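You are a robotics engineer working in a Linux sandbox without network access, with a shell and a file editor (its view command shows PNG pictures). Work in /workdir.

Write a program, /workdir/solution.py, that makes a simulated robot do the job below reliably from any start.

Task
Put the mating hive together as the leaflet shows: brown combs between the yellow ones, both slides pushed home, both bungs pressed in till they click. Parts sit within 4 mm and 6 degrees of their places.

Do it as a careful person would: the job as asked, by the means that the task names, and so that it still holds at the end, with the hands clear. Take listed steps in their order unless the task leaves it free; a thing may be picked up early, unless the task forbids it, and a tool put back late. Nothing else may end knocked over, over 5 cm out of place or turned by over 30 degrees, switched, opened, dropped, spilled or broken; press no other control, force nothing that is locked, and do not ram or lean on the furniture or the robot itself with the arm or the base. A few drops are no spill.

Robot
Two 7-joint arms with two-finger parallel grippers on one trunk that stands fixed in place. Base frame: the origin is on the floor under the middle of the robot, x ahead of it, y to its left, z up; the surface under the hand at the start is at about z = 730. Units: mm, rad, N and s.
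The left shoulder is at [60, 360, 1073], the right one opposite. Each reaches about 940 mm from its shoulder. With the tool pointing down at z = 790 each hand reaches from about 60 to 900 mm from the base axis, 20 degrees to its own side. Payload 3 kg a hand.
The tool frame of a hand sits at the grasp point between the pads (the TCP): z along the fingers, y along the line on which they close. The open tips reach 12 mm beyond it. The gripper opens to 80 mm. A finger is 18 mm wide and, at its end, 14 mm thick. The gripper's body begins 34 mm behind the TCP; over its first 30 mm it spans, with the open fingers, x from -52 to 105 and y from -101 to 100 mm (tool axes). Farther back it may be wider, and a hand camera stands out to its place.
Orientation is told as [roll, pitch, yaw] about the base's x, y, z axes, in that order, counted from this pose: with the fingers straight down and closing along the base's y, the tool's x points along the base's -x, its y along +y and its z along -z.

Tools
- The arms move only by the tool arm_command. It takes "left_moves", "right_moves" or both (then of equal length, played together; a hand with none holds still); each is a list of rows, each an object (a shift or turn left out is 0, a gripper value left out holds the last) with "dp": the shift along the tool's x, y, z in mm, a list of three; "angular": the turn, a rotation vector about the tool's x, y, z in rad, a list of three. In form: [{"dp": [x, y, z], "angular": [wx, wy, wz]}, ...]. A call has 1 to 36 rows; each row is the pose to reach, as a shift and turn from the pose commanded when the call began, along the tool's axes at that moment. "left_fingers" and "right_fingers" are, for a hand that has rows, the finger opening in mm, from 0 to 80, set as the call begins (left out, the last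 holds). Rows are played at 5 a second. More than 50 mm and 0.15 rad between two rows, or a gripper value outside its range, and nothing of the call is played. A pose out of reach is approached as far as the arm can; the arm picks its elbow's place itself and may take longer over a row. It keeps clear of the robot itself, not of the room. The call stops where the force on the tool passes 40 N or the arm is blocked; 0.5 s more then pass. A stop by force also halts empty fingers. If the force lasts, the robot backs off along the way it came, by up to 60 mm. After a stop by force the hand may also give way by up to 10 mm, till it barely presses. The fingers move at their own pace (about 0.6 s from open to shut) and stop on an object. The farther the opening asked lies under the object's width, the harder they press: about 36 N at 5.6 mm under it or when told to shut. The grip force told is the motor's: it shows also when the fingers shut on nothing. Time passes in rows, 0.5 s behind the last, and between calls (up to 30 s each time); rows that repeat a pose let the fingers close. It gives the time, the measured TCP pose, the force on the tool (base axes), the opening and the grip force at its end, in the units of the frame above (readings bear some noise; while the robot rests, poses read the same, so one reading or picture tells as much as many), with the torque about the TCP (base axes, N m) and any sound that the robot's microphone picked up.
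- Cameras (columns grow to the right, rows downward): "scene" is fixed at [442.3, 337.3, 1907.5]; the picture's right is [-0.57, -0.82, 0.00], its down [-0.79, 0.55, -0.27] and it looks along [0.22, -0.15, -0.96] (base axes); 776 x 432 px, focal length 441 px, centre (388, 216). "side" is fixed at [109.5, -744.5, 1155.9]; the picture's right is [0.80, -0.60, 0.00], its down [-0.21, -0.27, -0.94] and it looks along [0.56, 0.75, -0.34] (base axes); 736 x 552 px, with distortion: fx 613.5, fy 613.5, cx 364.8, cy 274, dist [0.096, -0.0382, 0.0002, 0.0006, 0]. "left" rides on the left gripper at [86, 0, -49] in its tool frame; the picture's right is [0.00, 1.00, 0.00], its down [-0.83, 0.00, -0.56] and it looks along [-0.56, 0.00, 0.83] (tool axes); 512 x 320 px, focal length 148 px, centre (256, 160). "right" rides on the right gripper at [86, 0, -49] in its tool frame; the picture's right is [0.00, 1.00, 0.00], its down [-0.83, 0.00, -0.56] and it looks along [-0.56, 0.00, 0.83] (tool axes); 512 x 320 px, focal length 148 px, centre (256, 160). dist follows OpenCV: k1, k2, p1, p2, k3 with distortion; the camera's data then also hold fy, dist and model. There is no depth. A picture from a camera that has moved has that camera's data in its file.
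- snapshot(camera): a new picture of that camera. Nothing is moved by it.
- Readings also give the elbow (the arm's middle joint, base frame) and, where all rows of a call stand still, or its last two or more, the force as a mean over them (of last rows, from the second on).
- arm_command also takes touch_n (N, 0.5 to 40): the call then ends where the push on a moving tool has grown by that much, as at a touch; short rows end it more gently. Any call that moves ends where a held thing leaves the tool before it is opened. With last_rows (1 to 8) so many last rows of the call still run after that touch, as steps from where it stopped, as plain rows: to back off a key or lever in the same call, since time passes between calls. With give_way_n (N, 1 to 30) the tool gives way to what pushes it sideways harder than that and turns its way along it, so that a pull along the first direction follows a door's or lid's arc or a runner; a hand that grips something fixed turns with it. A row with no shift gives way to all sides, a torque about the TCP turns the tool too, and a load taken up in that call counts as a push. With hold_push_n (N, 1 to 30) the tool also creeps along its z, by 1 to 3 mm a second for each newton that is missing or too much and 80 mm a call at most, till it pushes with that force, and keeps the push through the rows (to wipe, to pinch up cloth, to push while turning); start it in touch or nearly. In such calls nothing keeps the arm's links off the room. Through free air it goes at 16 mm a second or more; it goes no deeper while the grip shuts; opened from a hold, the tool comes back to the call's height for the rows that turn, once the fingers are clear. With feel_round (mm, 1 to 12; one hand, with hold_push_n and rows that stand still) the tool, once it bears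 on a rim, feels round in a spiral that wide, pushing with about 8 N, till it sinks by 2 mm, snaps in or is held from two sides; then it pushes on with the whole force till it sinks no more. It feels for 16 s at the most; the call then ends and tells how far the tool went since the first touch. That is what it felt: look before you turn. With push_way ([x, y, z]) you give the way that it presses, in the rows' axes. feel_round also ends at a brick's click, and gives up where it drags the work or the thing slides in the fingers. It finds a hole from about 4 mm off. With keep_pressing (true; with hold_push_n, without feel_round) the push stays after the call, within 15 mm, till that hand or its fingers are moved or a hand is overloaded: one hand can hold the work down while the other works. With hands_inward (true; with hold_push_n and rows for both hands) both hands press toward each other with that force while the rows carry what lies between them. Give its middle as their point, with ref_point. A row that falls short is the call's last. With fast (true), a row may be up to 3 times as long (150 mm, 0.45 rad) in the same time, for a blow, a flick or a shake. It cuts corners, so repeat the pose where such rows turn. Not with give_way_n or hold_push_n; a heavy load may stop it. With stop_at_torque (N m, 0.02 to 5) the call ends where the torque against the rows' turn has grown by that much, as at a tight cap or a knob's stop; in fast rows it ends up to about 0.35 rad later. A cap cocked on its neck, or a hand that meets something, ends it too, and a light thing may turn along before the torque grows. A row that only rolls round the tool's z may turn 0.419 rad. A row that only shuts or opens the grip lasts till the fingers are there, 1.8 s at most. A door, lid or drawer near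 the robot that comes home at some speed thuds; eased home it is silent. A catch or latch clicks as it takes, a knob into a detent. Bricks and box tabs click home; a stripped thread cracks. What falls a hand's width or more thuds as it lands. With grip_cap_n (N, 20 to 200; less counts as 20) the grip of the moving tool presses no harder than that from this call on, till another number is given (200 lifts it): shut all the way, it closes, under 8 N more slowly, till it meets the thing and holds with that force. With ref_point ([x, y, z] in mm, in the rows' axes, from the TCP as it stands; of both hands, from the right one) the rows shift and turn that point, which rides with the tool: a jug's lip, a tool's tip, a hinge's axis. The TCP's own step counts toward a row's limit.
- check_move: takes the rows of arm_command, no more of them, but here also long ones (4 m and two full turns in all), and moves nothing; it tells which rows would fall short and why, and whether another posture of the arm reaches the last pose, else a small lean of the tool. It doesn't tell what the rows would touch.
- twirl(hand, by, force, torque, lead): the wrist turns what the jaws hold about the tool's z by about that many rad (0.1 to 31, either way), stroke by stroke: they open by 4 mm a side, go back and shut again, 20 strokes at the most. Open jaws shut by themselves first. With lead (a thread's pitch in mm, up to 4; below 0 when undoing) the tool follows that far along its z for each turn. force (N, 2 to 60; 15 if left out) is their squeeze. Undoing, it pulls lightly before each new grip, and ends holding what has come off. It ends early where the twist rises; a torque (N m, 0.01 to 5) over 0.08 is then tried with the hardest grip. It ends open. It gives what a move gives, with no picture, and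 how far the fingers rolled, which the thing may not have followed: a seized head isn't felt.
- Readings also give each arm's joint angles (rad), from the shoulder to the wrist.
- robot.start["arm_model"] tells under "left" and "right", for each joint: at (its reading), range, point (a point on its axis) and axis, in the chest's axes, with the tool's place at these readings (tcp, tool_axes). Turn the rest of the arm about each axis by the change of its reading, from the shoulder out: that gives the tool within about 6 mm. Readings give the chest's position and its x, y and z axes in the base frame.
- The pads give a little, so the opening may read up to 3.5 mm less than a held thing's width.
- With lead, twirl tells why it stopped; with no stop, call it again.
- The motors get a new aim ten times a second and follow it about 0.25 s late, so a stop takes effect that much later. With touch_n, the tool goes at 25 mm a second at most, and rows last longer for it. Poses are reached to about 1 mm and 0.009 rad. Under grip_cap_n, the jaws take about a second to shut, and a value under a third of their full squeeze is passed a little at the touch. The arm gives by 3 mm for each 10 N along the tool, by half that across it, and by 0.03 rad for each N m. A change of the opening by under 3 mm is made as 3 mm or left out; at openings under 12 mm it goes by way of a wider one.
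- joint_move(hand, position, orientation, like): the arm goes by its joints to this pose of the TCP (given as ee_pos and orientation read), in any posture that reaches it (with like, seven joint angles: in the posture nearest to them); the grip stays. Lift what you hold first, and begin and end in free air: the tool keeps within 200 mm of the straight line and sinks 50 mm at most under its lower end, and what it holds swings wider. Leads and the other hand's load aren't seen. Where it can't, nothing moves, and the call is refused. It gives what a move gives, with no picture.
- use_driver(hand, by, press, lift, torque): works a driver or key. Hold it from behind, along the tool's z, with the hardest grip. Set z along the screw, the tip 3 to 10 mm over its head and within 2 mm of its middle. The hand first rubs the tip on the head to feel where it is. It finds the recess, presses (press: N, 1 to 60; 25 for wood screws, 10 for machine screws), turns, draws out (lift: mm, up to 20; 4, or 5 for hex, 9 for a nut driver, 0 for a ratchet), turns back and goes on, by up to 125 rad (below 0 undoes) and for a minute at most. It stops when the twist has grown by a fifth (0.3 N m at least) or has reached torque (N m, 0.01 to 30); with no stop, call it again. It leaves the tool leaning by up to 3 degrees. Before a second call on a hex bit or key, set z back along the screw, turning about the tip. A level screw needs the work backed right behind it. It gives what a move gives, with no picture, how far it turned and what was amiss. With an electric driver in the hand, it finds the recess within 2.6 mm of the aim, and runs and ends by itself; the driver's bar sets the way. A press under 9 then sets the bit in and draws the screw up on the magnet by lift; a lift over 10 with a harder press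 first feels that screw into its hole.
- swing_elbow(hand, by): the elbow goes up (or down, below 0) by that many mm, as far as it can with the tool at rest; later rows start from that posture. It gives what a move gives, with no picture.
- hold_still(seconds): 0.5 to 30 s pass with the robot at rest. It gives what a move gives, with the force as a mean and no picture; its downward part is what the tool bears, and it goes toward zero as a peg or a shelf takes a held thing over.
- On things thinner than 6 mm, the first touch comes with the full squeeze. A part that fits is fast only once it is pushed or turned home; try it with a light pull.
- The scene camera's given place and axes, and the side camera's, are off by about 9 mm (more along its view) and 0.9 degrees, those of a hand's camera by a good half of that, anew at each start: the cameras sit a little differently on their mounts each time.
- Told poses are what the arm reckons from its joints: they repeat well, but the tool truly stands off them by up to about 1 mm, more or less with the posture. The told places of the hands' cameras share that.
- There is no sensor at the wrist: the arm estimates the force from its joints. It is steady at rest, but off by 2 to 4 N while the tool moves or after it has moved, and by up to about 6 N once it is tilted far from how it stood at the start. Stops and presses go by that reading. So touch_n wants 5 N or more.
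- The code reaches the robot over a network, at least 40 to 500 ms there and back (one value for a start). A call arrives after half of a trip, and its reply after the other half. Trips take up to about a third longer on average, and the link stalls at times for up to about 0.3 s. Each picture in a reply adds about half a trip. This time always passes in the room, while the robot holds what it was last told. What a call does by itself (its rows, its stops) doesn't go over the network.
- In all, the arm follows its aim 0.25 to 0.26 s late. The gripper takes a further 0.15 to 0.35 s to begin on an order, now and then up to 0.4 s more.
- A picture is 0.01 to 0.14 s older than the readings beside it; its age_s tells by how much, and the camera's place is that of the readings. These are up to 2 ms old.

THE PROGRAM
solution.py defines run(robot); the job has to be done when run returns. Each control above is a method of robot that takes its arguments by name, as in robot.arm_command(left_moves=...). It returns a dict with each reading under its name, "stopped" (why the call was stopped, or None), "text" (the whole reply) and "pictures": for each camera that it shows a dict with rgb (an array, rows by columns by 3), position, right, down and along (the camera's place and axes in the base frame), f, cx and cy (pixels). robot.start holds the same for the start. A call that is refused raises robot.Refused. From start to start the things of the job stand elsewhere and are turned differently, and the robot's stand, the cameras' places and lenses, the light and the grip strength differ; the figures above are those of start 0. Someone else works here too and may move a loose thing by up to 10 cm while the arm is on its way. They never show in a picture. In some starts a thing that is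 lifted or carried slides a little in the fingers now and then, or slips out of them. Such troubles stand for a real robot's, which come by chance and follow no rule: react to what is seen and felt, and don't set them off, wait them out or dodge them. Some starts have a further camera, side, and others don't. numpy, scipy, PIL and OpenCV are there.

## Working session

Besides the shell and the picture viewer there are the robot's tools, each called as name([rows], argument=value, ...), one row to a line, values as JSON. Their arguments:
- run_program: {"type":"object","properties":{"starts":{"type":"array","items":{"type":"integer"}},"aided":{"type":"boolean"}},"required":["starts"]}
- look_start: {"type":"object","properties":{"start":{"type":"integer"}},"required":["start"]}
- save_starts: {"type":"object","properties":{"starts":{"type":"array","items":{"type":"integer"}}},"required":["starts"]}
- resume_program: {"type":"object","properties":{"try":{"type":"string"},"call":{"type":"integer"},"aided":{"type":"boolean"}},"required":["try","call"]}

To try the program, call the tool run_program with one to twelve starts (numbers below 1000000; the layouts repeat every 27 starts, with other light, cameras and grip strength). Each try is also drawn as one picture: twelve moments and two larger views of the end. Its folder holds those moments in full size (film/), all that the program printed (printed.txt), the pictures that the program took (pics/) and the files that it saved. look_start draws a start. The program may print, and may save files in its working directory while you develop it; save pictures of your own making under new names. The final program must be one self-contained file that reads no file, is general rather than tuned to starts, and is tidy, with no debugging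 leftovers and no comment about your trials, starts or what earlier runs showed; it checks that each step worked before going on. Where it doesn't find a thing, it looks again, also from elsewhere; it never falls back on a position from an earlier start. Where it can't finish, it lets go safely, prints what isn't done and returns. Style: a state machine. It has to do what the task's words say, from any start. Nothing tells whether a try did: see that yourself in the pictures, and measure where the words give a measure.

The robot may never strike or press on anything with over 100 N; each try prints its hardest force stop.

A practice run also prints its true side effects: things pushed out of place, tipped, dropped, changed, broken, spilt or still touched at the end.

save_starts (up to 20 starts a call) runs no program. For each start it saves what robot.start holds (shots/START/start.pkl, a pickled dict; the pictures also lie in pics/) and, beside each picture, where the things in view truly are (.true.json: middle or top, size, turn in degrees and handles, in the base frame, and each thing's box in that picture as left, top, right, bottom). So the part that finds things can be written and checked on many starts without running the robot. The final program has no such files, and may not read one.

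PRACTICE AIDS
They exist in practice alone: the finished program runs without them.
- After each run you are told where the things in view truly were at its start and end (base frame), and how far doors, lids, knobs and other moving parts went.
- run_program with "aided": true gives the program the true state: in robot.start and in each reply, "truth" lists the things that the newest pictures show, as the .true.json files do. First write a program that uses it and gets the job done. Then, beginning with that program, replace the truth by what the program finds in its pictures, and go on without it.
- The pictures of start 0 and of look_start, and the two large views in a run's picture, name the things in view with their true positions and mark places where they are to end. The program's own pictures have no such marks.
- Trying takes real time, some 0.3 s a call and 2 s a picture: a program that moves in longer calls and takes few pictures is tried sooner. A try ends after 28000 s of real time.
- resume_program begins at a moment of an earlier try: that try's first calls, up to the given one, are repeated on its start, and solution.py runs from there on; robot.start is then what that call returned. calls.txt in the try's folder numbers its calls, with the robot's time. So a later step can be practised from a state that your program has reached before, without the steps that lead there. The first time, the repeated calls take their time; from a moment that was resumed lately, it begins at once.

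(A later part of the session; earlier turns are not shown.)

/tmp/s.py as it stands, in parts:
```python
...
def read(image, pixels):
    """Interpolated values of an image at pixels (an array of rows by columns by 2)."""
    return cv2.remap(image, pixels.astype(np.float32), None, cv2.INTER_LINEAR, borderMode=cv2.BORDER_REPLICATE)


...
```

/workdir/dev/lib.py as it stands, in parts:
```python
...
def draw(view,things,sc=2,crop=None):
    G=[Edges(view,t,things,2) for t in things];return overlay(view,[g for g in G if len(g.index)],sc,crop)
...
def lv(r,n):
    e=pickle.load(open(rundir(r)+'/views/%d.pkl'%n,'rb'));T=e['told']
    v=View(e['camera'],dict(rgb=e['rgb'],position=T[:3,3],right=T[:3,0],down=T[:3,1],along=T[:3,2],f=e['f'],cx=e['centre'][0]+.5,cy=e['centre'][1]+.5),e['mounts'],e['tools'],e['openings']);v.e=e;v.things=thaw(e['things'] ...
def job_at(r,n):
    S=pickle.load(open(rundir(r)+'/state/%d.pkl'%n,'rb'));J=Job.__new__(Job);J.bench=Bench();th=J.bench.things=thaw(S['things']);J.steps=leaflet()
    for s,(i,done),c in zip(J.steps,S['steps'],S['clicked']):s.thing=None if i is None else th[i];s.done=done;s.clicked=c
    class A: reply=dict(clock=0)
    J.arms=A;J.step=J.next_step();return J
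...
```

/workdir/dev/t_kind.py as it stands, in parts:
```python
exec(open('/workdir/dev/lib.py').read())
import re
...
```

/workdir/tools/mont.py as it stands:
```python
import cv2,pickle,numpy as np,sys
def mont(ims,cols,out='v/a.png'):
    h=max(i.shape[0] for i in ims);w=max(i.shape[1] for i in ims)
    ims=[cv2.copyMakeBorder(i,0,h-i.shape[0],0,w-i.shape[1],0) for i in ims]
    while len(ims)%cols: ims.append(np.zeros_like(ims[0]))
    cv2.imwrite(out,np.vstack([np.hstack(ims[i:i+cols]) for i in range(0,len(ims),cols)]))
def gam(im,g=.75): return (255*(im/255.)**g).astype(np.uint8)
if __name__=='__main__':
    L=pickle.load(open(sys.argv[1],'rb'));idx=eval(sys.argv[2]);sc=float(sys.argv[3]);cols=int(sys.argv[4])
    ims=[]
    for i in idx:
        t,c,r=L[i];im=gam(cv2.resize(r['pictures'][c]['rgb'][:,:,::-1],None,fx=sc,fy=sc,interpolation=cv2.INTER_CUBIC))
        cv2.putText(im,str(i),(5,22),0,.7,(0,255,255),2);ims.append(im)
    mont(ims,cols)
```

run_program(starts=[227,240,241,242,243,244,245,246,247,248,249,250], aided=true)

```text
start 227: the program ran to its end; ended at 768 s after 433 calls; force stops 1, the hardest at 41 N; side effects: none; picture: runs/045_start227/film.png
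truly, at the start (base frame, mm): hive body middle [849.0, 59.0, 792.0], turned -79.0 degrees; floor slide middle [649.0, 51.0, 740.0], turned -92.0 degrees; entrance slide middle [652.0, -80.0, 745.0], turned 88.0 degrees; queen grid middle [661.0, -215.0, 788.0], turned -91.0 degrees; syrup feeder middle [653.0, -299.0, 779.0], turned -82.0 degrees; foundation frame middle [612.0, 288.0, 794.0], turned -101.0 degrees; comb frame middle [634.0, 406.0, 794.0], turned -101.0 degrees; comb frame middle [619.0, 327.0, 794.0], turned -101.0 degrees; comb frame middle [605.0, 248.0, 794.0], turned -101.0 degrees; foundation frame middle [627.0, 366.0, 794.0], turned -101.0 degrees; crown board middle [815.0, 386.0, 743.0], turned -98.0 degrees; hive roof middle [930.0, -300.0, 775.0], turned -169.0 degrees; cork bung middle [628.0, -428.0, 741.0], turned 15.0 degrees; cork bung middle [715.0, -369.0, 741.0], turned -21.0 degrees; slotted block middle [662.0, -188.0, 743.0], turned -91.0 degrees; frame rack middle [619.0, 327.0, 783.0], turned -101.0 degrees
truly, at the end (base frame, mm): hive body middle [733.0, 29.0, 792.0], turned -95.0 degrees; floor slide middle [709.0, 11.0, 748.0], turned -95.0 degrees; entrance slide middle [743.0, 161.0, 785.0], turned -95.0 degrees; queen grid middle [727.0, -50.0, 800.0], turned -95.0 degrees; syrup feeder middle [724.0, -86.0, 797.0], turned -94.0 degrees; foundation frame middle [739.0, 113.0, 805.0], turned -94.0 degrees; comb frame middle [733.0, 44.0, 805.0], turned -95.0 degrees; comb frame middle [736.0, 79.0, 805.0], turned -95.0 degrees; comb frame middle [731.0, 9.0, 805.0], turned -95.0 degrees; foundation frame middle [728.0, -26.0, 805.0], turned -95.0 degrees; crown board middle [732.0, 12.0, 868.0], turned -95.0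 degrees; hive roof middle [732.0, 11.0, 886.0], turned -95.0 degrees; cork bung middle [726.0, -68.0, 866.0], turned 41.0 degrees; frame rack middle [619.0, 327.0, 783.0], turned -101.0 degrees; slotted block middle [662.0, -187.0, 743.0], turned -91.0 degrees

start 240: the program ran to its end; ended at 742 s after 408 calls; force stops 1, the hardest at 40 N; side effects: none; picture: runs/045_start240/film.png
truly, at the start (base frame, mm): hive body middle [850.0, 46.0, 792.0], turned -93.0 degrees; floor slide middle [649.0, -21.0, 740.0], turned -103.0 degrees; entrance slide middle [672.0, -205.0, 772.0], turned -73.0 degrees; queen grid middle [690.0, -266.0, 788.0], turned -73.0 degrees; syrup feeder middle [728.0, -492.0, 779.0], turned 55.0 degrees; foundation frame middle [597.0, 234.0, 794.0], turned -90.0 degrees; comb frame middle [598.0, 354.0, 794.0], turned -90.0 degrees; comb frame middle [597.0, 274.0, 794.0], turned -90.0 degrees; comb frame middle [597.0, 194.0, 794.0], turned -90.0 degrees; foundation frame middle [598.0, 314.0, 794.0], turned -90.0 degrees; crown board middle [827.0, 362.0, 743.0], turned -89.0 degrees; hive roof middle [928.0, -286.0, 775.0], turned -178.0 degrees; cork bung middle [615.0, -420.0, 741.0], turned -20.0 degrees; cork bung middle [712.0, -341.0, 741.0], turned -31.0 degrees; frame rack middle [597.0, 274.0, 783.0], turned -90.0 degrees; slotted block middle [682.0, -241.0, 743.0], turned -73.0 degrees
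truly, at the end (base frame, mm): hive body middle [731.0, -6.0, 792.0], turned -90.0 degrees; floor slide middle [709.0, -24.0, 748.0], turned -90.0 degrees; entrance slide middle [731.0, 127.0, 785.0], turned -90.0 degrees; queen grid middle [731.0, -84.0, 800.0], turned -90.0 degrees; syrup feeder middle [731.0, -121.0, 797.0], turned 91.0 degrees; foundation frame middle [731.0, 80.0, 805.0], turned -90.0 degrees; comb frame middle [730.0, 9.0, 805.0], turned -90.0 degrees; comb frame middle [730.0, 44.0, 805.0], turned -90.0 degrees; comb frame middle [730.0, -26.0, 805.0], turned -90.0 degrees; foundation frame middle [732.0, -61.0, 805.0], turned 90.0 degrees; crown board middle [732.0, -24.0, 868.0], turned -90.0 degrees; hive roof middle [733.0, -24.0, 886.0], turned -90.0 degrees; cork bung middle [731.0, 56.0, 866.0], turned 70.0 degrees; frame rack middle [597.0, 274.0, 783.0], turned -90.0 degrees; slotted block middle [682.0, -240.0, 743.0], turned -73.0 degrees

start 241: the program ran to its end; ended at 871 s after 423 calls; force stops 1, the hardest at 40 N; side effects: none; picture: runs/045_start241/film.png
truly, at the start (base frame, mm): hive body middle [845.0, 23.0, 792.0], turned -82.0 degrees; floor slide middle [607.0, 35.0, 740.0], turned -89.0 degrees; entrance slide middle [648.0, -186.0, 772.0], turned -82.0 degrees; queen grid middle [657.0, -249.0, 788.0], turned -82.0 degrees; syrup feeder middle [603.0, -329.0, 779.0], turned -78.0 degrees; foundation frame middle [615.0, 300.0, 794.0], turned -108.0 degrees; comb frame middle [653.0, 414.0, 794.0], turned -108.0 degrees; comb frame middle [628.0, 338.0, 794.0], turned -108.0 degrees; comb frame middle [603.0, 262.0, 794.0], turned -108.0 degrees; foundation frame middle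 [640.0, 376.0, 794.0], turned -108.0 degrees; crown board middle [844.0, 435.0, 743.0], turned -97.0 degrees; hive roof middle [936.0, -387.0, 775.0], turned -157.0 degrees; cork bung middle [621.0, -461.0, 741.0], turned 3.0 degrees; cork bung middle [701.0, -429.0, 741.0], turned -66.0 degrees; frame rack middle [628.0, 338.0, 783.0], turned -108.0 degrees; slotted block middle [653.0, -223.0, 743.0], turned -82.0 degrees
truly, at the end (base frame, mm): hive body middle [731.0, 7.0, 792.0], turned -90.0 degrees; floor slide middle [709.0, -11.0, 748.0], turned -90.0 degrees; entrance slide middle [732.0, 139.0, 785.0], turned -90.0 degrees; queen grid middle [730.0, -72.0, 800.0], turned -90.0 degrees; syrup feeder middle [730.0, -108.0, 797.0], turned -89.0 degrees; foundation frame middle [731.0, 91.0, 805.0], turned -90.0 degrees; comb frame middle [730.0, 22.0, 805.0], turned -90.0 degrees; comb frame middle [730.0, 56.0, 805.0], turned -90.0 degrees; comb frame middle [730.0, -14.0, 805.0], turned -90.0 degrees; foundation frame middle [730.0, -48.0, 805.0], turned 90.0 degrees; crown board middle [733.0, -11.0, 868.0], turned -90.0 degrees; hive roof middle [732.0, -13.0, 886.0], turned -90.0 degrees; frame rack middle [628.0, 338.0, 783.0], turned -108.0 degrees; slotted block middle [652.0, -219.0, 743.0], turned -79.0 degrees

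start 242: the program ran to its end; ended at 853 s after 463 calls; force stops 0; side effects: none; picture: runs/045_start242/film.png
truly, at the start (base frame, mm): hive body middle [879.0, -15.0, 792.0], turned -101.0 degrees; floor slide middle [678.0, -37.0, 740.0], turned -93.0 degrees; entrance slide middle [678.0, -194.0, 772.0], turned -86.0 degrees; queen grid middle [682.0, -258.0, 788.0], turned -86.0 degrees; syrup feeder middle [652.0, -362.0, 779.0], turned -78.0 degrees; foundation frame middle [648.0, 157.0, 794.0], turned -92.0 degrees; comb frame middle [652.0, 277.0, 794.0], turned -92.0 degrees; comb frame middle [649.0, 197.0, 794.0], turned -92.0 degrees; comb frame middle [647.0, 117.0, 794.0], turned -92.0 degrees; foundation frame middle [651.0, 237.0, 794.0], turned -92.0 degrees; crown board middle [847.0, 332.0, 743.0], turned -104.0 degrees; hive roof middle [965.0, -400.0, 775.0], turned 157.0 degrees; cork bung middle [749.0, -380.0, 741.0], turned -23.0 degrees; cork bung middle [727.0, -464.0, 741.0], turned -137.0 degrees; frame rack middle [649.0, 197.0, 783.0], turned -92.0 degrees; slotted block middle [680.0, -231.0, 743.0], turned -86.0 degrees
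truly, at the end (base frame, mm): hive body middle [795.0, -13.0, 792.0], turned -100.0 degrees; floor slide middle [769.0, -28.0, 748.0], turned -100.0 degrees; entrance slide middle [817.0, 118.0, 785.0], turned -100.0 degrees; queen grid middle [782.0, -90.0, 800.0], turned -100.0 degrees; syrup feeder middle [775.0, -126.0, 797.0], turned -100.0 degrees; foundation frame middle [810.0, 71.0, 805.0], turned 80.0 degrees; comb frame middle [797.0, 1.0, 805.0], turned -100.0 degrees; comb frame middle [804.0, 36.0, 805.0], turned -99.0 degrees; comb frame middle [792.0, -33.0, 805.0], turned -100.0 degrees; foundation frame middle [786.0, -67.0, 805.0], turned -99.0 degrees; crown board middle [790.0, -30.0, 868.0], turned -100.0 degrees; hive roof middle [791.0, -30.0, 886.0], turned -100.0 degrees; cork bung middle [804.0, 49.0, 867.0], turned -3.0 degrees; cork bung middle [777.0, -108.0, 867.0], turned -117.0 degrees; frame rack middle [650.0, 196.0, 783.0], turned -92.0 degrees; slotted block middle [681.0, -232.0, 743.0], turned -85.0 degrees

start 243: the program ran to its end; ended at 861 s after 456 calls; force stops 0; side effects: none; picture: runs/045_start243/film.png
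truly, at the start (base frame, mm): hive body middle [847.0, 42.0, 792.0], turned -81.0 degrees; floor slide middle [630.0, 35.0, 740.0], turned -88.0 degrees; entrance slide middle [623.0, -138.0, 772.0], turned -76.0 degrees; queen grid middle [639.0, -200.0, 788.0], turned -76.0 degrees; syrup feeder middle [630.0, -287.0, 779.0], turned -91.0 degrees; foundation frame middle [607.0, 262.0, 794.0], turned -87.0 degrees; comb frame middle [601.0, 382.0, 794.0], turned -87.0 degrees; comb frame middle [605.0, 302.0, 794.0], turned -87.0 degrees; comb frame middle [609.0, 222.0, 794.0], turned -87.0 degrees; foundation frame middle [603.0, 342.0, 794.0], turned -87.0 degrees; crown board middle [795.0, 406.0, 743.0], turned -99.0 degrees; hive roof middle [893.0, -335.0, 775.0], turned -13.0 degrees; cork bung middle [594.0, -383.0, 741.0], turned -19.0 degrees; cork bung middle [652.0, -360.0, 741.0], turned -16.0 degrees; slotted block middle [632.0, -174.0, 743.0], turned -76.0 degrees; frame rack middle [605.0, 302.0, 783.0], turned -87.0 degrees
truly, at the end (base frame, mm): hive body middle [758.0, 25.0, 792.0], turned -80.0 degrees; floor slide middle [740.0, 3.0, 748.0], turned -80.0 degrees; entrance slide middle [735.0, 156.0, 785.0], turned -80.0 degrees; queen grid middle [772.0, -51.0, 800.0], turned -80.0 degrees; syrup feeder middle [779.0, -87.0, 797.0], turned -80.0 degrees; foundation frame middle [744.0, 109.0, 805.0], turned -80.0 degrees; comb frame middle [755.0, 41.0, 805.0], turned -80.0 degrees; comb frame middle [749.0, 75.0, 805.0], turned -80.0 degrees; comb frame middle [761.0, 6.0, 805.0], turned -80.0 degrees; foundation frame middle [769.0, -29.0, 805.0], turned 100.0 degrees; crown board middle [762.0, 6.0, 868.0], turned -80.0 degrees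; hive roof middle [762.0, 6.0, 886.0], turned 100.0 degrees; cork bung middle [776.0, -72.0, 867.0], turned -38.0 degrees; frame rack middle [604.0, 303.0, 783.0], turned -87.0 degrees; slotted block middle [633.0, -174.0, 743.0], turned -75.0 degrees

start 244: the program ran to its end; ended at 749 s after 417 calls; force stops 0; side effects: none; picture: runs/045_start244/film.png
truly, at the start (base frame, mm): hive body middle [897.0, -13.0, 792.0], turned -164.0 degrees; floor slide middle [629.0, 70.0, 740.0], turned -86.0 degrees; entrance slide middle [624.0, -95.0, 772.0], turned -79.0 degrees; queen grid middle [636.0, -158.0, 788.0], turned -79.0 degrees; syrup feeder middle [651.0, -257.0, 779.0], turned -102.0 degrees; foundation frame middle [616.0, 279.0, 794.0], turned -108.0 degrees; comb frame middle [653.0, 393.0, 794.0], turned -108.0 degrees; comb frame middle [629.0, 317.0, 794.0], turned -108.0 degrees; comb frame middle [604.0, 241.0, 794.0], turned -108.0 degrees; foundation frame middle [641.0, 355.0, 794.0], turned -108.0 degrees; crown board middle [835.0, 433.0, 743.0], turned -92.0 degrees; hive roof middle [840.0, -311.0, 775.0], turned 102.0 degrees; cork bung middle [608.0, -336.0, 741.0], turned -30.0 degrees; cork bung middle [677.0, -400.0, 741.0], turned -118.0 degrees; frame rack middle [629.0, 317.0, 783.0], turned -108.0 degrees; slotted block middle [631.0, -132.0, 743.0], turned -79.0 degrees
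truly, at the end (base frame, mm): hive body middle [768.0, 26.0, 792.0], turned -80.0 degrees; floor slide middle [750.0, 4.0, 748.0], turned -80.0 degrees; entrance slide middle [746.0, 156.0, 785.0], turned -80.0 degrees; queen grid middle [782.0, -50.0, 800.0], turned -80.0 degrees; syrup feeder middle [788.0, -88.0, 797.0], turned -80.0 degrees; foundation frame middle [753.0, 109.0, 805.0], turned -80.0 degrees; comb frame middle [765.0, 42.0, 805.0], turned -80.0 degrees; comb frame middle [759.0, 76.0, 805.0], turned -80.0 degrees; comb frame middle [771.0, 7.0, 805.0], turned 100.0 degrees; foundation frame middle [779.0, -28.0, 805.0], turned 100.0 degrees; crown board middle [772.0, 7.0, 868.0], turned -80.0 degrees; hive roof middle [771.0, 7.0, 886.0], turned 100.0 degrees; cork bung middle [786.0, -72.0, 866.0], turned -51.0 degrees; cork bung middle [758.0, 86.0, 866.0], turned -138.0 degrees; frame rack middle [629.0, 318.0, 783.0], turned -108.0 degrees; slotted block middle [631.0, -132.0, 743.0], turned -79.0 degrees

start 245: the program ran to its end; ended at 918 s after 464 calls; force stops 0; side effects: none; picture: runs/045_start245/film.png
truly, at the start (base frame, mm): hive body middle [830.0, 67.0, 792.0], turned 83.0 degrees; floor slide middle [625.0, 61.0, 740.0], turned 90.0 degrees; entrance slide middle [644.0, -182.0, 772.0], turned -93.0 degrees; queen grid middle [641.0, -246.0, 788.0], turned -93.0 degrees; syrup feeder middle [617.0, -323.0, 779.0], turned -75.0 degrees; foundation frame middle [632.0, 296.0, 794.0], turned -92.0 degrees; comb frame middle [637.0, 416.0, 794.0], turned -92.0 degrees; comb frame middle [633.0, 336.0, 794.0], turned -92.0 degrees; comb frame middle [630.0, 256.0, 794.0], turned -92.0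 degrees; foundation frame middle [635.0, 376.0, 794.0], turned -92.0 degrees; crown board middle [816.0, 449.0, 743.0], turned 84.0 degrees; hive roof middle [922.0, -360.0, 775.0], turned -155.0 degrees; cork bung middle [606.0, -467.0, 741.0], turned 104.0 degrees; cork bung middle [692.0, -422.0, 741.0], turned 18.0 degrees; frame rack middle [633.0, 336.0, 783.0], turned -92.0 degrees; slotted block middle [642.0, -219.0, 743.0], turned -93.0 degrees
truly, at the end (base frame, mm): hive body middle [729.0, 8.0, 792.0], turned -90.0 degrees; floor slide middle [708.0, -11.0, 748.0], turned -90.0 degrees; entrance slide middle [729.0, 140.0, 785.0], turned -90.0 degrees; queen grid middle [730.0, -71.0, 800.0], turned -90.0 degrees; syrup feeder middle [729.0, -108.0, 797.0], turned -90.0 degrees; foundation frame middle [730.0, 92.0, 805.0], turned -90.0 degrees; comb frame middle [729.0, 23.0, 805.0], turned -90.0 degrees; comb frame middle [729.0, 57.0, 805.0], turned -90.0 degrees; comb frame middle [729.0, -12.0, 805.0], turned -90.0 degrees; foundation frame middle [729.0, -47.0, 805.0], turned 90.0 degrees; crown board middle [731.0, -9.0, 868.0], turned 90.0 degrees; hive roof middle [731.0, -11.0, 886.0], turned -90.0 degrees; cork bung middle [731.0, -89.0, 867.0], turned 134.0 degrees; frame rack middle [633.0, 336.0, 783.0], turned -92.0 degrees; slotted block middle [643.0, -221.0, 743.0], turned -92.0 degrees

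start 246: the program ran to its end; ended at 1017 s after 485 calls; force stops 0; side effects: none; picture: runs/045_start246/film.png
truly, at the start (base frame, mm): hive body middle [832.0, 29.0, 792.0], turned 86.0 degrees; floor slide middle [646.0, 17.0, 740.0], turned -84.0 degrees; entrance slide middle [623.0, -206.0, 751.0], turned 83.0 degrees; queen grid middle [597.0, -272.0, 788.0], turned -93.0 degrees; syrup feeder middle [669.0, -558.0, 779.0], turned -104.0 degrees; foundation frame middle [637.0, 258.0, 794.0], turned -89.0 degrees; comb frame middle [636.0, 378.0, 794.0], turned -89.0 degrees; comb frame middle [637.0, 298.0, 794.0], turned -89.0 degrees; comb frame middle [638.0, 218.0, 794.0], turned -89.0 degrees; foundation frame middle [636.0, 338.0, 794.0], turned -89.0 degrees; crown board middle [818.0, 366.0, 743.0], turned -91.0 degrees; hive roof middle [893.0, -363.0, 775.0], turned 115.0 degrees; cork bung middle [624.0, -335.0, 741.0], turned 63.0 degrees; cork bung middle [556.0, -365.0, 741.0], turned -7.0 degrees; frame rack middle [637.0, 298.0, 783.0], turned -89.0 degrees; slotted block middle [599.0, -245.0, 743.0], turned -93.0 degrees
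truly, at the end (base frame, mm): hive body middle [732.0, 8.0, 792.0], turned -91.0 degrees; floor slide middle [710.0, -10.0, 748.0], turned -91.0 degrees; entrance slide middle [734.0, 140.0, 785.0], turned -91.0 degrees; queen grid middle [731.0, -70.0, 800.0], turned -91.0 degrees; syrup feeder middle [731.0, -107.0, 797.0], turned -90.0 degrees; foundation frame middle [733.0, 93.0, 805.0], turned -91.0 degrees; comb frame middle [731.0, 23.0, 805.0], turned -91.0 degrees; comb frame middle [732.0, 57.0, 805.0], turned -91.0 degrees; comb frame middle [731.0, -12.0, 805.0], turned -91.0 degrees; foundation frame middle [731.0, -47.0, 805.0], turned 90.0 degrees; crown board middle [732.0, -10.0, 868.0], turned -90.0 degrees; hive roof middle [733.0, -11.0, 886.0], turned -90.0 degrees; cork bung middle [732.0, 70.0, 866.0], turned 123.0 degrees; cork bung middle [732.0, -90.0, 866.0], turned -8.0 degrees; frame rack middle [637.0, 297.0, 783.0], turned -89.0 degrees; slotted block middle [599.0, -245.0, 743.0], turned -93.0 degrees

start 247: the program ran to its end; ended at 716 s after 398 calls; force stops 0; side effects: none; picture: runs/045_start247/film.png
truly, at the start (base frame, mm): hive body middle [828.0, 88.0, 792.0], turned -98.0 degrees; floor slide middle [634.0, 66.0, 740.0], turned -87.0 degrees; entrance slide middle [631.0, -127.0, 772.0], turned -98.0 degrees; queen grid middle [622.0, -190.0, 788.0], turned -98.0 degrees; syrup feeder middle [671.0, -263.0, 779.0], turned -83.0 degrees; foundation frame middle [646.0, 346.0, 794.0], turned -92.0 degrees; comb frame middle [649.0, 466.0, 794.0], turned -92.0 degrees; comb frame middle [647.0, 386.0, 794.0], turned -92.0 degrees; comb frame middle [645.0, 306.0, 794.0], turned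 -92.0 degrees; foundation frame middle [648.0, 426.0, 794.0], turned -92.0 degrees; crown board middle [840.0, 470.0, 743.0], turned -94.0 degrees; hive roof middle [852.0, -343.0, 775.0], turned -93.0 degrees; cork bung middle [574.0, -318.0, 741.0], turned 35.0 degrees; cork bung middle [682.0, -337.0, 741.0], turned -8.0 degrees; frame rack middle [647.0, 386.0, 783.0], turned -92.0 degrees; slotted block middle [626.0, -164.0, 743.0], turned -98.0 degrees
truly, at the end (base frame, mm): hive body middle [740.0, 47.0, 792.0], turned -90.0 degrees; floor slide middle [719.0, 28.0, 748.0], turned -90.0 degrees; entrance slide middle [741.0, 180.0, 785.0], turned -90.0 degrees; queen grid middle [741.0, -31.0, 800.0], turned -90.0 degrees; syrup feeder middle [742.0, -68.0, 797.0], turned -90.0 degrees; foundation frame middle [740.0, 132.0, 805.0], turned -90.0 degrees; comb frame middle [740.0, 63.0, 805.0], turned -90.0 degrees; comb frame middle [740.0, 98.0, 805.0], turned -90.0 degrees; comb frame middle [740.0, 28.0, 805.0], turned -90.0 degrees; foundation frame middle [741.0, -8.0, 805.0], turned -90.0 degrees; crown board middle [740.0, 29.0, 868.0], turned -90.0 degrees; hive roof middle [739.0, 29.0, 886.0], turned -90.0 degrees; cork bung middle [740.0, -51.0, 866.0], turned 66.0 degrees; cork bung middle [740.0, 109.0, 866.0], turned -8.0 degrees; frame rack middle [647.0, 386.0, 783.0], turned -92.0 degrees; slotted block middle [626.0, -165.0, 743.0], turned -97.0 degrees

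start 248: the program ran to its end; ended at 799 s after 457 calls; force stops 1, the hardest at 40 N; side effects: none; picture: runs/045_start248/film.png
truly, at the start (base frame, mm): hive body middle [924.0, -158.0, 792.0], turned 26.0 degrees; floor slide middle [637.0, -101.0, 740.0], turned -81.0 degrees; entrance slide middle [619.0, -269.0, 772.0], turned -105.0 degrees; queen grid middle [603.0, -331.0, 788.0], turned -105.0 degrees; syrup feeder middle [644.0, -429.0, 779.0], turned -88.0 degrees; foundation frame middle [627.0, 134.0, 794.0], turned -95.0 degrees; comb frame middle [636.0, 253.0, 794.0], turned -95.0 degrees; comb frame middle [630.0, 174.0, 794.0], turned -95.0 degrees; comb frame middle [624.0, 94.0, 794.0], turned -95.0 degrees; foundation frame middle [633.0, 213.0, 794.0], turned -95.0 degrees; crown board middle [799.0, 248.0, 743.0], turned -92.0 degrees; hive roof middle [865.0, -484.0, 775.0], turned -69.0 degrees; cork bung middle [593.0, -545.0, 741.0], turned -61.0 degrees; cork bung middle [667.0, -539.0, 741.0], turned 155.0 degrees; frame rack middle [630.0, 174.0, 783.0], turned -95.0 degrees; slotted block middle [609.0, -306.0, 743.0], turned -105.0 degrees
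truly, at the end (base frame, mm): hive body middle [754.0, -73.0, 792.0], turned -100.0 degrees; floor slide middle [730.0, -87.0, 748.0], turned -100.0 degrees; entrance slide middle [778.0, 56.0, 785.0], turned -100.0 degrees; queen grid middle [741.0, -151.0, 800.0], turned -100.0 degrees; syrup feeder middle [734.0, -187.0, 797.0], turned -100.0 degrees; foundation frame middle [768.0, 10.0, 805.0], turned -100.0 degrees; comb frame middle [757.0, -58.0, 805.0], turned -100.0 degrees; comb frame middle [762.0, -25.0, 805.0], turned -100.0 degrees; comb frame middle [750.0, -93.0, 805.0], turned -100.0 degrees; foundation frame middle [745.0, -128.0, 805.0], turned -101.0 degrees; crown board middle [750.0, -91.0, 868.0], turned -100.0 degrees; hive roof middle [751.0, -90.0, 886.0], turned -100.0 degrees; cork bung middle [736.0, -170.0, 866.0], turned -11.0 degrees; slotted block middle [610.0, -305.0, 743.0], turned -106.0 degrees; frame rack middle [630.0, 174.0, 783.0], turned -95.0 degrees

start 249: the program ran to its end; ended at 702 s after 386 calls; force stops 0; side effects: none; picture: runs/045_start249/film.png
truly, at the start (base frame, mm): hive body middle [823.0, 14.0, 792.0], turned -95.0 degrees; floor slide middle [639.0, 45.0, 740.0], turned -86.0 degrees; entrance slide middle [620.0, -163.0, 772.0], turned -73.0 degrees; queen grid middle [639.0, -224.0, 788.0], turned -73.0 degrees; syrup feeder middle [646.0, -310.0, 779.0], turned -81.0 degrees; foundation frame middle [610.0, 287.0, 794.0], turned -84.0 degrees; comb frame middle [598.0, 406.0, 794.0], turned -84.0 degrees; comb frame middle [606.0, 327.0, 794.0], turned -84.0 degrees; comb frame middle [614.0, 247.0, 794.0], turned -84.0 degrees; foundation frame middle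 [602.0, 366.0, 794.0], turned -84.0 degrees; crown board middle [788.0, 348.0, 743.0], turned -91.0 degrees; hive roof middle [863.0, -359.0, 775.0], turned -113.0 degrees; cork bung middle [658.0, -485.0, 741.0], turned -32.0 degrees; cork bung middle [582.0, -381.0, 741.0], turned 66.0 degrees; slotted block middle [631.0, -199.0, 743.0], turned -73.0 degrees; frame rack middle [606.0, 327.0, 783.0], turned -84.0 degrees
truly, at the end (base frame, mm): hive body middle [731.0, 38.0, 792.0], turned -90.0 degrees; floor slide middle [709.0, 20.0, 748.0], turned -90.0 degrees; entrance slide middle [732.0, 170.0, 785.0], turned -90.0 degrees; queen grid middle [730.0, -41.0, 800.0], turned -90.0 degrees; syrup feeder middle [731.0, -78.0, 797.0], turned -90.0 degrees; foundation frame middle [732.0, 122.0, 805.0], turned -90.0 degrees; comb frame middle [730.0, 53.0, 805.0], turned -90.0 degrees; comb frame middle [730.0, 88.0, 805.0], turned -90.0 degrees; comb frame middle [732.0, 18.0, 805.0], turned -90.0 degrees; foundation frame middle [732.0, -17.0, 805.0], turned -90.0 degrees; crown board middle [733.0, 19.0, 868.0], turned -90.0 degrees; hive roof middle [731.0, 18.0, 886.0], turned -90.0 degrees; cork bung middle [732.0, -61.0, 866.0], turned -3.0 degrees; cork bung middle [733.0, 99.0, 867.0], turned -175.0 degrees; frame rack middle [606.0, 327.0, 783.0], turned -84.0 degrees; slotted block middle [631.0, -198.0, 743.0], turned -73.0 degrees

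start 250: the program ran to its end; ended at 677 s after 284 calls; force stops 0; side effects: none; picture: runs/045_start250/film.png
truly, at the start (base frame, mm): hive body middle [851.0, 99.0, 792.0], turned 89.0 degrees; floor slide middle [635.0, 53.0, 740.0], turned -96.0 degrees; entrance slide middle [626.0, -103.0, 772.0], turned -75.0 degrees; queen grid middle [642.0, -165.0, 788.0], turned -75.0 degrees; syrup feeder middle [704.0, -432.0, 779.0], turned 78.0 degrees; foundation frame middle [614.0, 251.0, 794.0], turned -90.0 degrees; comb frame middle [613.0, 371.0, 794.0], turned -90.0 degrees; comb frame middle [613.0, 291.0, 794.0], turned -90.0 degrees; comb frame middle [614.0, 211.0, 794.0], turned -90.0 degrees; foundation frame middle [613.0, 331.0, 794.0], turned -90.0 degrees; crown board middle [823.0, 445.0, 743.0], turned 65.0 degrees; hive roof middle [922.0, -296.0, 775.0], turned -105.0 degrees; cork bung middle [591.0, -375.0, 741.0], turned -4.0 degrees; cork bung middle [623.0, -239.0, 741.0], turned 131.0 degrees; frame rack middle [613.0, 291.0, 783.0], turned -90.0 degrees; slotted block middle [635.0, -139.0, 743.0], turned -75.0 degrees
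truly, at the end (base frame, mm): hive body middle [768.0, 28.0, 792.0], turned -80.0 degrees; floor slide middle [750.0, 6.0, 748.0], turned -80.0 degrees; entrance slide middle [745.0, 158.0, 785.0], turned -80.0 degrees; queen grid middle [782.0, -50.0, 800.0], turned -80.0 degrees; syrup feeder middle [615.0, -318.0, 781.0], turned -121.0 degrees; foundation frame middle [614.0, 251.0, 794.0], turned -90.0 degrees; comb frame middle [613.0, 371.0, 794.0], turned -90.0 degrees; comb frame middle [613.0, 291.0, 794.0], turned -90.0 degrees; comb frame middle [614.0, 211.0, 794.0], turned -90.0 degrees; foundation frame middle [613.0, 331.0, 794.0], turned -90.0 degrees; crown board middle [823.0, 445.0, 743.0], turned 65.0 degrees; hive roof middle [924.0, -296.0, 775.0], turned -104.0 degrees; cork bung middle [591.0, -375.0, 741.0], turned -4.0 degrees; cork bung middle [623.0, -239.0, 741.0], turned 131.0 degrees; frame rack middle [613.0, 291.0, 783.0], turned -90.0 degrees; slotted block middle [635.0, -139.0, 743.0], turned -75.0 degrees
```

```bash
cd /workdir; dev/sm 045; grep -v '^     #' runs/045_start250/log.txt | sed -n '/PLAN \[feeder/,$p' | cut -c1-220 | grep -v '   miss' | head -90
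```

```text
== 045_start227 FINISH#432 762s
== 045_start240 FINISH#407 737s
== 045_start241 FINISH#422 865s
== 045_start242 FINISH#462 846s
   APPROACH#24 floor slide: the body isn't where it was
   found body (893.4 -94.6 730.0 y-100.8 l0.0) m0.69 w0.67 err[ 0.7 -1.1  0.5] yaw-100/-101 tilt0
   CARRY#290 yellow frame by the entrance: the held thing left the tool
   fallen v[299, 302, 304, 306] foundation (675.3 134.8 812.1 y-90.0 l39.7) m0.60 w0.56 p1.28 err[-0.1  0.4 -0.5]
   found foundation (675.3 134.8 812.1 y-90.0 l39.7) m0.60 w0.56 err[-0.1  0.4 -0.5] yaw-89/-90 tilt40
== 045_start243 FINISH#454 853s
== 045_start244 FINISH#415 742s
== 045_start245 FINISH#463 911s
   APPROACH#24 floor slide: the body isn't where it was
   found body (812.9 -2.9 730.0 y82.9 l0.0) m0.67 w0.65 err[0.8 0.5 0.5] yaw82/83 tilt0
== 045_start246 FINISH#484 1011s
   CARRY#107 entrance slide: the held thing left the tool
   fallen v[116, 118, 120, 122] gate (623.7 -95.1 731.9 y107.5 l69.0) m0.74 w0.65 p1.93 err[0.3 0.3 0. ] yaw107/1
   found gate (623.7 -95.1 731.9 y107.5 l69.0) m0.74 w0.65 err[0.3 0.3 0. ] yaw107/108 tilt68
== 045_start247 FINISH#397 711s
== 045_start248 FINISH#456 794s
   GRIP#318 crown board: the crown isn't where it was
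   found crown (800.0 248.3 730.1 y-91.6 l0.0) m0.83 w0.77 err[1.  0.3 0.1] yaw-91/-92 tilt0
   GRIP#327 crown board: the crown isn't where it was
   found crown (799.8 248.3 730.1 y-91.5 l0.0) m0.83 w0.77 err[0.8 0.3 0.1] yaw-91/-92 tilt0
== 045_start249 FINISH#384 696s
== 045_start250 FINISH#282 669s
   CARRY#59 floor slide: the held thing left the tool
   fallen v[69, 71, 73, 75] floor (534.3 63.6 730.0 y-90.1 l0.0) m0.79 w0.75 p1.68 err[-0.3  0.5 -0.3] yaw-90/-90
   found floor (534.3 63.6 730.0 y-90.1 l0.0) m0.79 w0.75 err[-0.3  0.5 -0.3] yaw-90/-90 tilt0
   CARRY#83 floor slide: the held thing left the tool
   fallen v[92, 94, 96, 98] floor (533.0 63.0 730.0 y-90.1 l0.0) m0.78 w0.75 p1.66 err[ 0.4 -0.1 -0.3] yaw-90/-90
   found floor (533.0 63.0 730.0 y-90.1 l0.0) m0.78 w0.75 err[ 0.4 -0.1 -0.3] yaw-90/-90 tilt0
   CARRY#220 feeder: the held thing left the tool
   fallen v[227, 229, 231, 233] feeder (761.1 -373.1 751.0 y-83.5 l89.2) m0.78 w0.75 p1.53 err[ 1.   0.8 -1.2] ya
   found feeder (761.1 -373.1 751.0 y-83.5 l89.2) m0.78 w0.75 err[ 1.   0.8 -1.2] yaw-83/78 tilt89
   CHECK#266 feeder: the feeder isn't where it was
   CHECK#266 feeder: out of reach++++++
   Not done: feeder
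   Not done: brown comb 2
   Not done: brown comb 1
   Not done: brown comb 3
   Not done: yellow frame by the grid
   Not done: yellow frame by the entrance
   Not done: crown board
   Not done: bung 1
   Not done: bung 2
   Not done: roof
PLAN [feeder] #213 484s cpu66
   plan feeder right (704.0 -432.0 730.0 y-101.7 l0.0) -> (787.5 -83.5 746.9 y-79.9 l0.0) grip [ 0.  0. 92.]  tilt 8
APPROACH [feeder] #213 484s cpu66
   see v[215, 216] feeder m0.76 w0.71 n284 g0.9 d[-0.2  0.3 -0. ] 0.1deg err[-0.2  0.3  0.2] yaw-101/78 tilt0
GRIP [feeder] #216 489s cpu66
   see v[218] feeder m0.67 w0.64 n292 g0.7 d[ 0.2  0.2 -0. ] 0.1deg err[0.  0.5 0.2] yaw-101/78 tilt0
CARRY [feeder] #220 497s cpu66
feeder: the right arm stopped: stopped in row 9 (right hand): the held thing left the tool; the commanded pose is now the measured one
RECOVER [feeder] #222 502s cpu66
   TRUE [('feeder', [713.0, -380.0, 783.0], 76.0, 30)]
SEARCH [feeder] #225 505s cpu66
   fallen v[227, 229, 231, 233] feeder (761.1 -373.1 751.0 y-83.5 l89.2) m0.78 w0.75 p1.53 err[ 1.   0.8 -1.2] yaw-83/78 tilt89 True
   found feeder (761.1 -373.1 751.0 y-83.5 l89.2) m0.78 w0.75 err[ 1.   0.8 -1.2] yaw-83/78 tilt89
CHOOSE [feeder] #233 525s cpu81
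PLAN [feeder] #233 525s cpu81
   plan PULL feeder right (761.1 -373.1 751.0 y-83.5 l89.2) [ 713. -363.  775.] [ -78. -115.    0.] tilt 12
PULL [feeder] #233 525s cpu145
   see v[235, 236] feeder m0.73 w0.64 n244 g1.2 d[-2.1  0.2 -0.9] 4.2deg err[-1.1  1.  -2.1] yaw93/78 tilt89
   see v[241, 242] feeder m0.66 w0.49 n215 g1.1 d[-0.8  0.1 -0. ] 0.1deg err[-1.6  0.5  0.1] yaw86/78 tilt89
PLAN [feeder] #242 578s cpu145
   plan PULL feeder right (683.7 -484.9 753.1 y86.3 l90.0) [ 635. -476.  776.] [-100.   -4.    0.] tilt 12
PULL [feeder] #242 578s cpu207
   see v[244, 245] feeder m0.67 w0.53 n209 g1.2 d[-0.1 -0.  -0. ] 0.1deg err[-1.7  0.5  0.1] yaw98/78 tilt89
   see v[250, 251] feeder m0.66 w0.58 n269 g1.2 d[-0.1 -0.2 -0. ] 0.1deg err[-1.5  0.6  0.1] yaw112/79 tilt89
PLAN [feeder] #251 624s cpu207
   plan feeder right (585.8 -490.6 753.1 y113.0 l90.0) -> (620.0 -320.0 730.0 y60.0 l0.0) grip [  0. -40.  87.] cant 20 tilt 60
APPROACH [feeder] #251 624s cpu208
   see v[253, 254] feeder m0.62 w0.57 n274 g1.1 d[3.4 2.1 0. ] 0.1deg err[1.8 2.7 0.1] yaw-108/79 tilt89
GRIP [feeder] #254 630s cpu208
   see v[256] feeder m0.45 w0.42 n262 g0.8 d[ 0.6 -0.2  0. ] 0.1deg err[2.4 2.4 0.1] yaw-83/79 tilt89
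CARRY [feeder] #258 639s cpu208
INSERT [feeder] #260 648s cpu208
   see v[261, 262] feeder(held) m0.28 w0.25 n257 g0.6 d[ 0.9  0.3 -0. ] 0.9deg err[ 2.7 -1.6  4.8] yaw60/-121 tilt92
RELEASE [feeder] #264 655s cpu211
CHECK [feeder] #266 659s cpu211
   see v[267, 268] feeder m0.38 w0.34 n269 g1.0 d[-0.  0.  0.] 0.0deg err[ 5.  -2.  -1.8] yaw59/-121 tilt89
feeder: the feeder isn't where it was
RECOVER [feeder] #268 659s cpu211
   TRUE [('feeder', [615.0, -318.0, 781.0], -121.0, 89)]
feeder: the right arm stopped: out of reach
RECOVER [feeder] #270 662s cpu211
   TRUE [('feeder', [615.0, -318.0, 781.0], -121.0, 89)]
feeder: the right arm stopped: out of reach
RECOVER [feeder] #272 663s cpu211
   TRUE [('feeder', [615.0, -318.0, 781.0], -121.0, 89)]
feeder: the right arm stopped: out of reach
RECOVER [feeder] #274 664s cpu211
   TRUE [('feeder', [615.0, -318.0, 781.0], -121.0, 89)]
feeder: the right arm stopped: out of reach
RECOVER [feeder] #276 665s cpu211
   TRUE [('feeder', [615.0, -318.0, 781.0], -121.0, 89)]
feeder: the right arm stopped: out of reach
RECOVER [feeder] #278 667s cpu211
   TRUE [('feeder', [615.0, -318.0, 781.0], -121.0, 89)]
feeder: the right arm stopped: out of reach
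RECOVER [feeder] #280 668s cpu211
   TRUE [('feeder', [615.0, -318.0, 781.0], -121.0, 89)]
feeder: the right arm stopped: out of reach
FINISH [feeder] #282 669s cpu211
Not done: feeder
Not done: brown comb 2
Not done: brown comb 1
Not done: brown comb 3
Not done: yellow frame by the grid
Not done: yellow frame by the entrance
Not done: crown board
Not done: bung 1
Not done: bung 2
Not done: roof
```

```bash
cd /workdir; dev/lg 045_start250 251 60 | cut -c1-260; cat > /tmp/r1.py <<'E'
exec(open('/workdir/dev/lib.py').read())
r='045_start250';ims=[]
for n in (227,231,233,236,242,251,254,256,262,268):
    v=lv(r,n);f=[t for t in v.things if t.kind=='feeder']
    if n<=233:f=[t for t in job_at(r,233).bench.things if t.kind=='feeder']
    im=draw(v,f,3,25);s=400/max(im.shape[:2]);im=cv2.resize(im,None,fx=s,fy=s);c=np.zeros((400,400,3),'u1');c[:im.shape[0],:im.shape[1]]=im[:400,:400];cv2.putText(c,str(n),(5,20),0,.6,(0,0,255),2);ims.append(c)
cv2.imwrite('/tmp/a.png',np.vstack([np.hstack(ims[:5]),np.hstack(ims[5:])]))
E
python /tmp/r1.py
```

```text
PLAN [feeder] #251 624s cpu207
   plan feeder right (585.8 -490.6 753.1 y113.0 l90.0) -> (620.0 -320.0 730.0 y60.0 l0.0) grip [  0. -40.  87.] cant 20 tilt 60
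APPROACH [feeder] #251 624s cpu208
     #252 630s r 19r {fingers: 78.0} [479.7, -528.0, 829.5] F[-0.4, -0.2, -1.3] op77.7  
   see v[253, 254] feeder m0.62 w0.57 n274 g1.1 d[3.4 2.1 0. ] 0.1deg err[1.8 2.7 0.1] yaw-108/79 tilt89
GRIP [feeder] #254 630s cpu208
     #255 632s r 6r  [483.0, -526.3, 788.0] F[-1.0, 0.4, -1.4] op77.7  
   see v[256] feeder m0.45 w0.42 n262 g0.8 d[ 0.6 -0.2  0. ] 0.1deg err[2.4 2.4 0.1] yaw-83/79 tilt89
     #257 637s r 19r {touch_n: 9} [496.2, -512.3, 752.8] F[-1.5, -0.7, -1.8] op77.7  
     #258 639s r 4r {fingers: 0.0} [496.6, -511.9, 755.0] F[-2.3, -0.8, 4.1] op52.5  
CARRY [feeder] #258 639s cpu208
     #259 642s r 8r  [496.4, -512.1, 777.2] F[-1.9, 0.2, 1.4] op46.8  
     #260 648s r 29r  [656.1, -340.4, 833.3] F[-0.1, 0.5, 2.3] op44.1  
INSERT [feeder] #260 648s cpu208
   see v[261, 262] feeder(held) m0.28 w0.25 n257 g0.6 d[ 0.9  0.3 -0. ] 0.9deg err[ 2.7 -1.6  4.8] yaw60/-121 tilt92
     #263 653s r 6r {touch_n: 10} [655.5, -341.6, 822.0] F[0.5, 0.4, 4.8] op44.1  
     #264 655s r 10r {touch_n: 7} [655.4, -341.6, 820.5] F[-0.1, 0.7, 2.6] op44.1 [stopped in row 6 (right hand): TOUCH] 
RELEASE [feeder] #264 655s cpu211
     #265 657s r 4r {fingers: 78.0} [655.3, -341.4, 820.7] F[-0.2, 1.0, 2.0] op78.0  
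     #266 659s r 8r  [661.7, -349.5, 875.6] F[1.0, 1.0, 2.0] op78.0  
CHECK [feeder] #266 659s cpu211
   see v[267, 268] feeder m0.38 w0.34 n269 g1.0 d[-0.  0.  0.] 0.0deg err[ 5.  -2.  -1.8] yaw59/-121 tilt89
feeder: the feeder isnt where it was
RECOVER [feeder] #268 659s cpu211
   TRUE [(feeder, [615.0, -318.0, 781.0], -121.0, 89)]
     #270 662s r 10r  [673.3, -356.2, 888.8] F[0.6, 1.2, 1.8] op78.0 [right hand out of reach, approached as far as the arm can: row 3 (row 3: the arm is stretched; short by 5.0 mm and 0.0 rad)] 
feeder: the right arm stopped: out of reach
RECOVER [feeder] #270 662s cpu211
   TRUE [(feeder, [615.0, -318.0, 781.0], -121.0, 89)]
     #272 663s r 10r  [673.5, -357.6, 889.9] F[0.8, 0.6, 1.9] op78.0 [right hand out of reach, approached as far as the arm can: row 1 (row 1: the arm is stretched; short by 4.0 mm and 0.0 rad)] 
feeder: the right arm stopped: out of reach
RECOVER [feeder] #272 663s cpu211
   TRUE [(feeder, [615.0, -318.0, 781.0], -121.0, 89)]
     #274 664s r 10r  [673.9, -358.1, 890.6] F[0.9, 0.7, 2.1] op78.0 [right hand out of reach, approached as far as the arm can: row 1 (row 1: the arm is stretched; short by 4.0 mm and 0.0 rad)] 
feeder: the right arm stopped: out of reach
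RECOVER [feeder] #274 664s cpu211
   TRUE [(feeder, [615.0, -318.0, 781.0], -121.0, 89)]
     #276 665s r 10r  [672.5, -358.7, 892.5] F[1.0, -0.8, 2.8] op78.0 [right hand out of reach, approached as far as the arm can: row 1 (row 1: the arm is stretched; short by 4.0 mm and 0.0 rad)] 
feeder: the right arm stopped: out of reach
RECOVER [feeder] #276 665s cpu211
   TRUE [(feeder, [615.0, -318.0, 781.0], -121.0, 89)]
     #278 667s r 10r  [673.4, -359.1, 892.2] F[0.4, 1.2, 2.3] op78.0 [right hand out of reach, approached as far as the arm can: row 1 (row 1: the arm is stretched; short by 4.0 mm and 0.0 rad)] 
feeder: the right arm stopped: out of reach
RECOVER [feeder] #278 667s cpu211
   TRUE [(feeder, [615.0, -318.0, 781.0], -121.0, 89)]
     #280 668s r 10r  [673.1, -360.5, 893.3] F[-0.4, 0.2, 1.3] op78.0 [right hand out of reach, approached as far as the arm can: row 1 (row 1: the arm is stretched; short by 4.0 mm and 0.0 rad)] 
feeder: the right arm stopped: out of reach
RECOVER [feeder] #280 668s cpu211
   TRUE [(feeder, [615.0, -318.0, 781.0], -121.0, 89)]
     #282 669s r 10r  [673.3, -360.6, 894.9] F[-0.1, 0.6, 1.3] op78.0 [right hand out of reach, approached as far as the arm can: row 1 (row 1: the arm is stretched; short by 4.0 mm and 0.0 rad)] 
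feeder: the right arm stopped: out of reach
FINISH [feeder] #282 669s cpu211
Not done: feeder
Not done: brown comb 2
Not done: brown comb 1
Not done: brown comb 3
Not done: yellow frame by the grid
Not done: yellow frame by the entrance
Not done: crown board
Not done: bung 1
```

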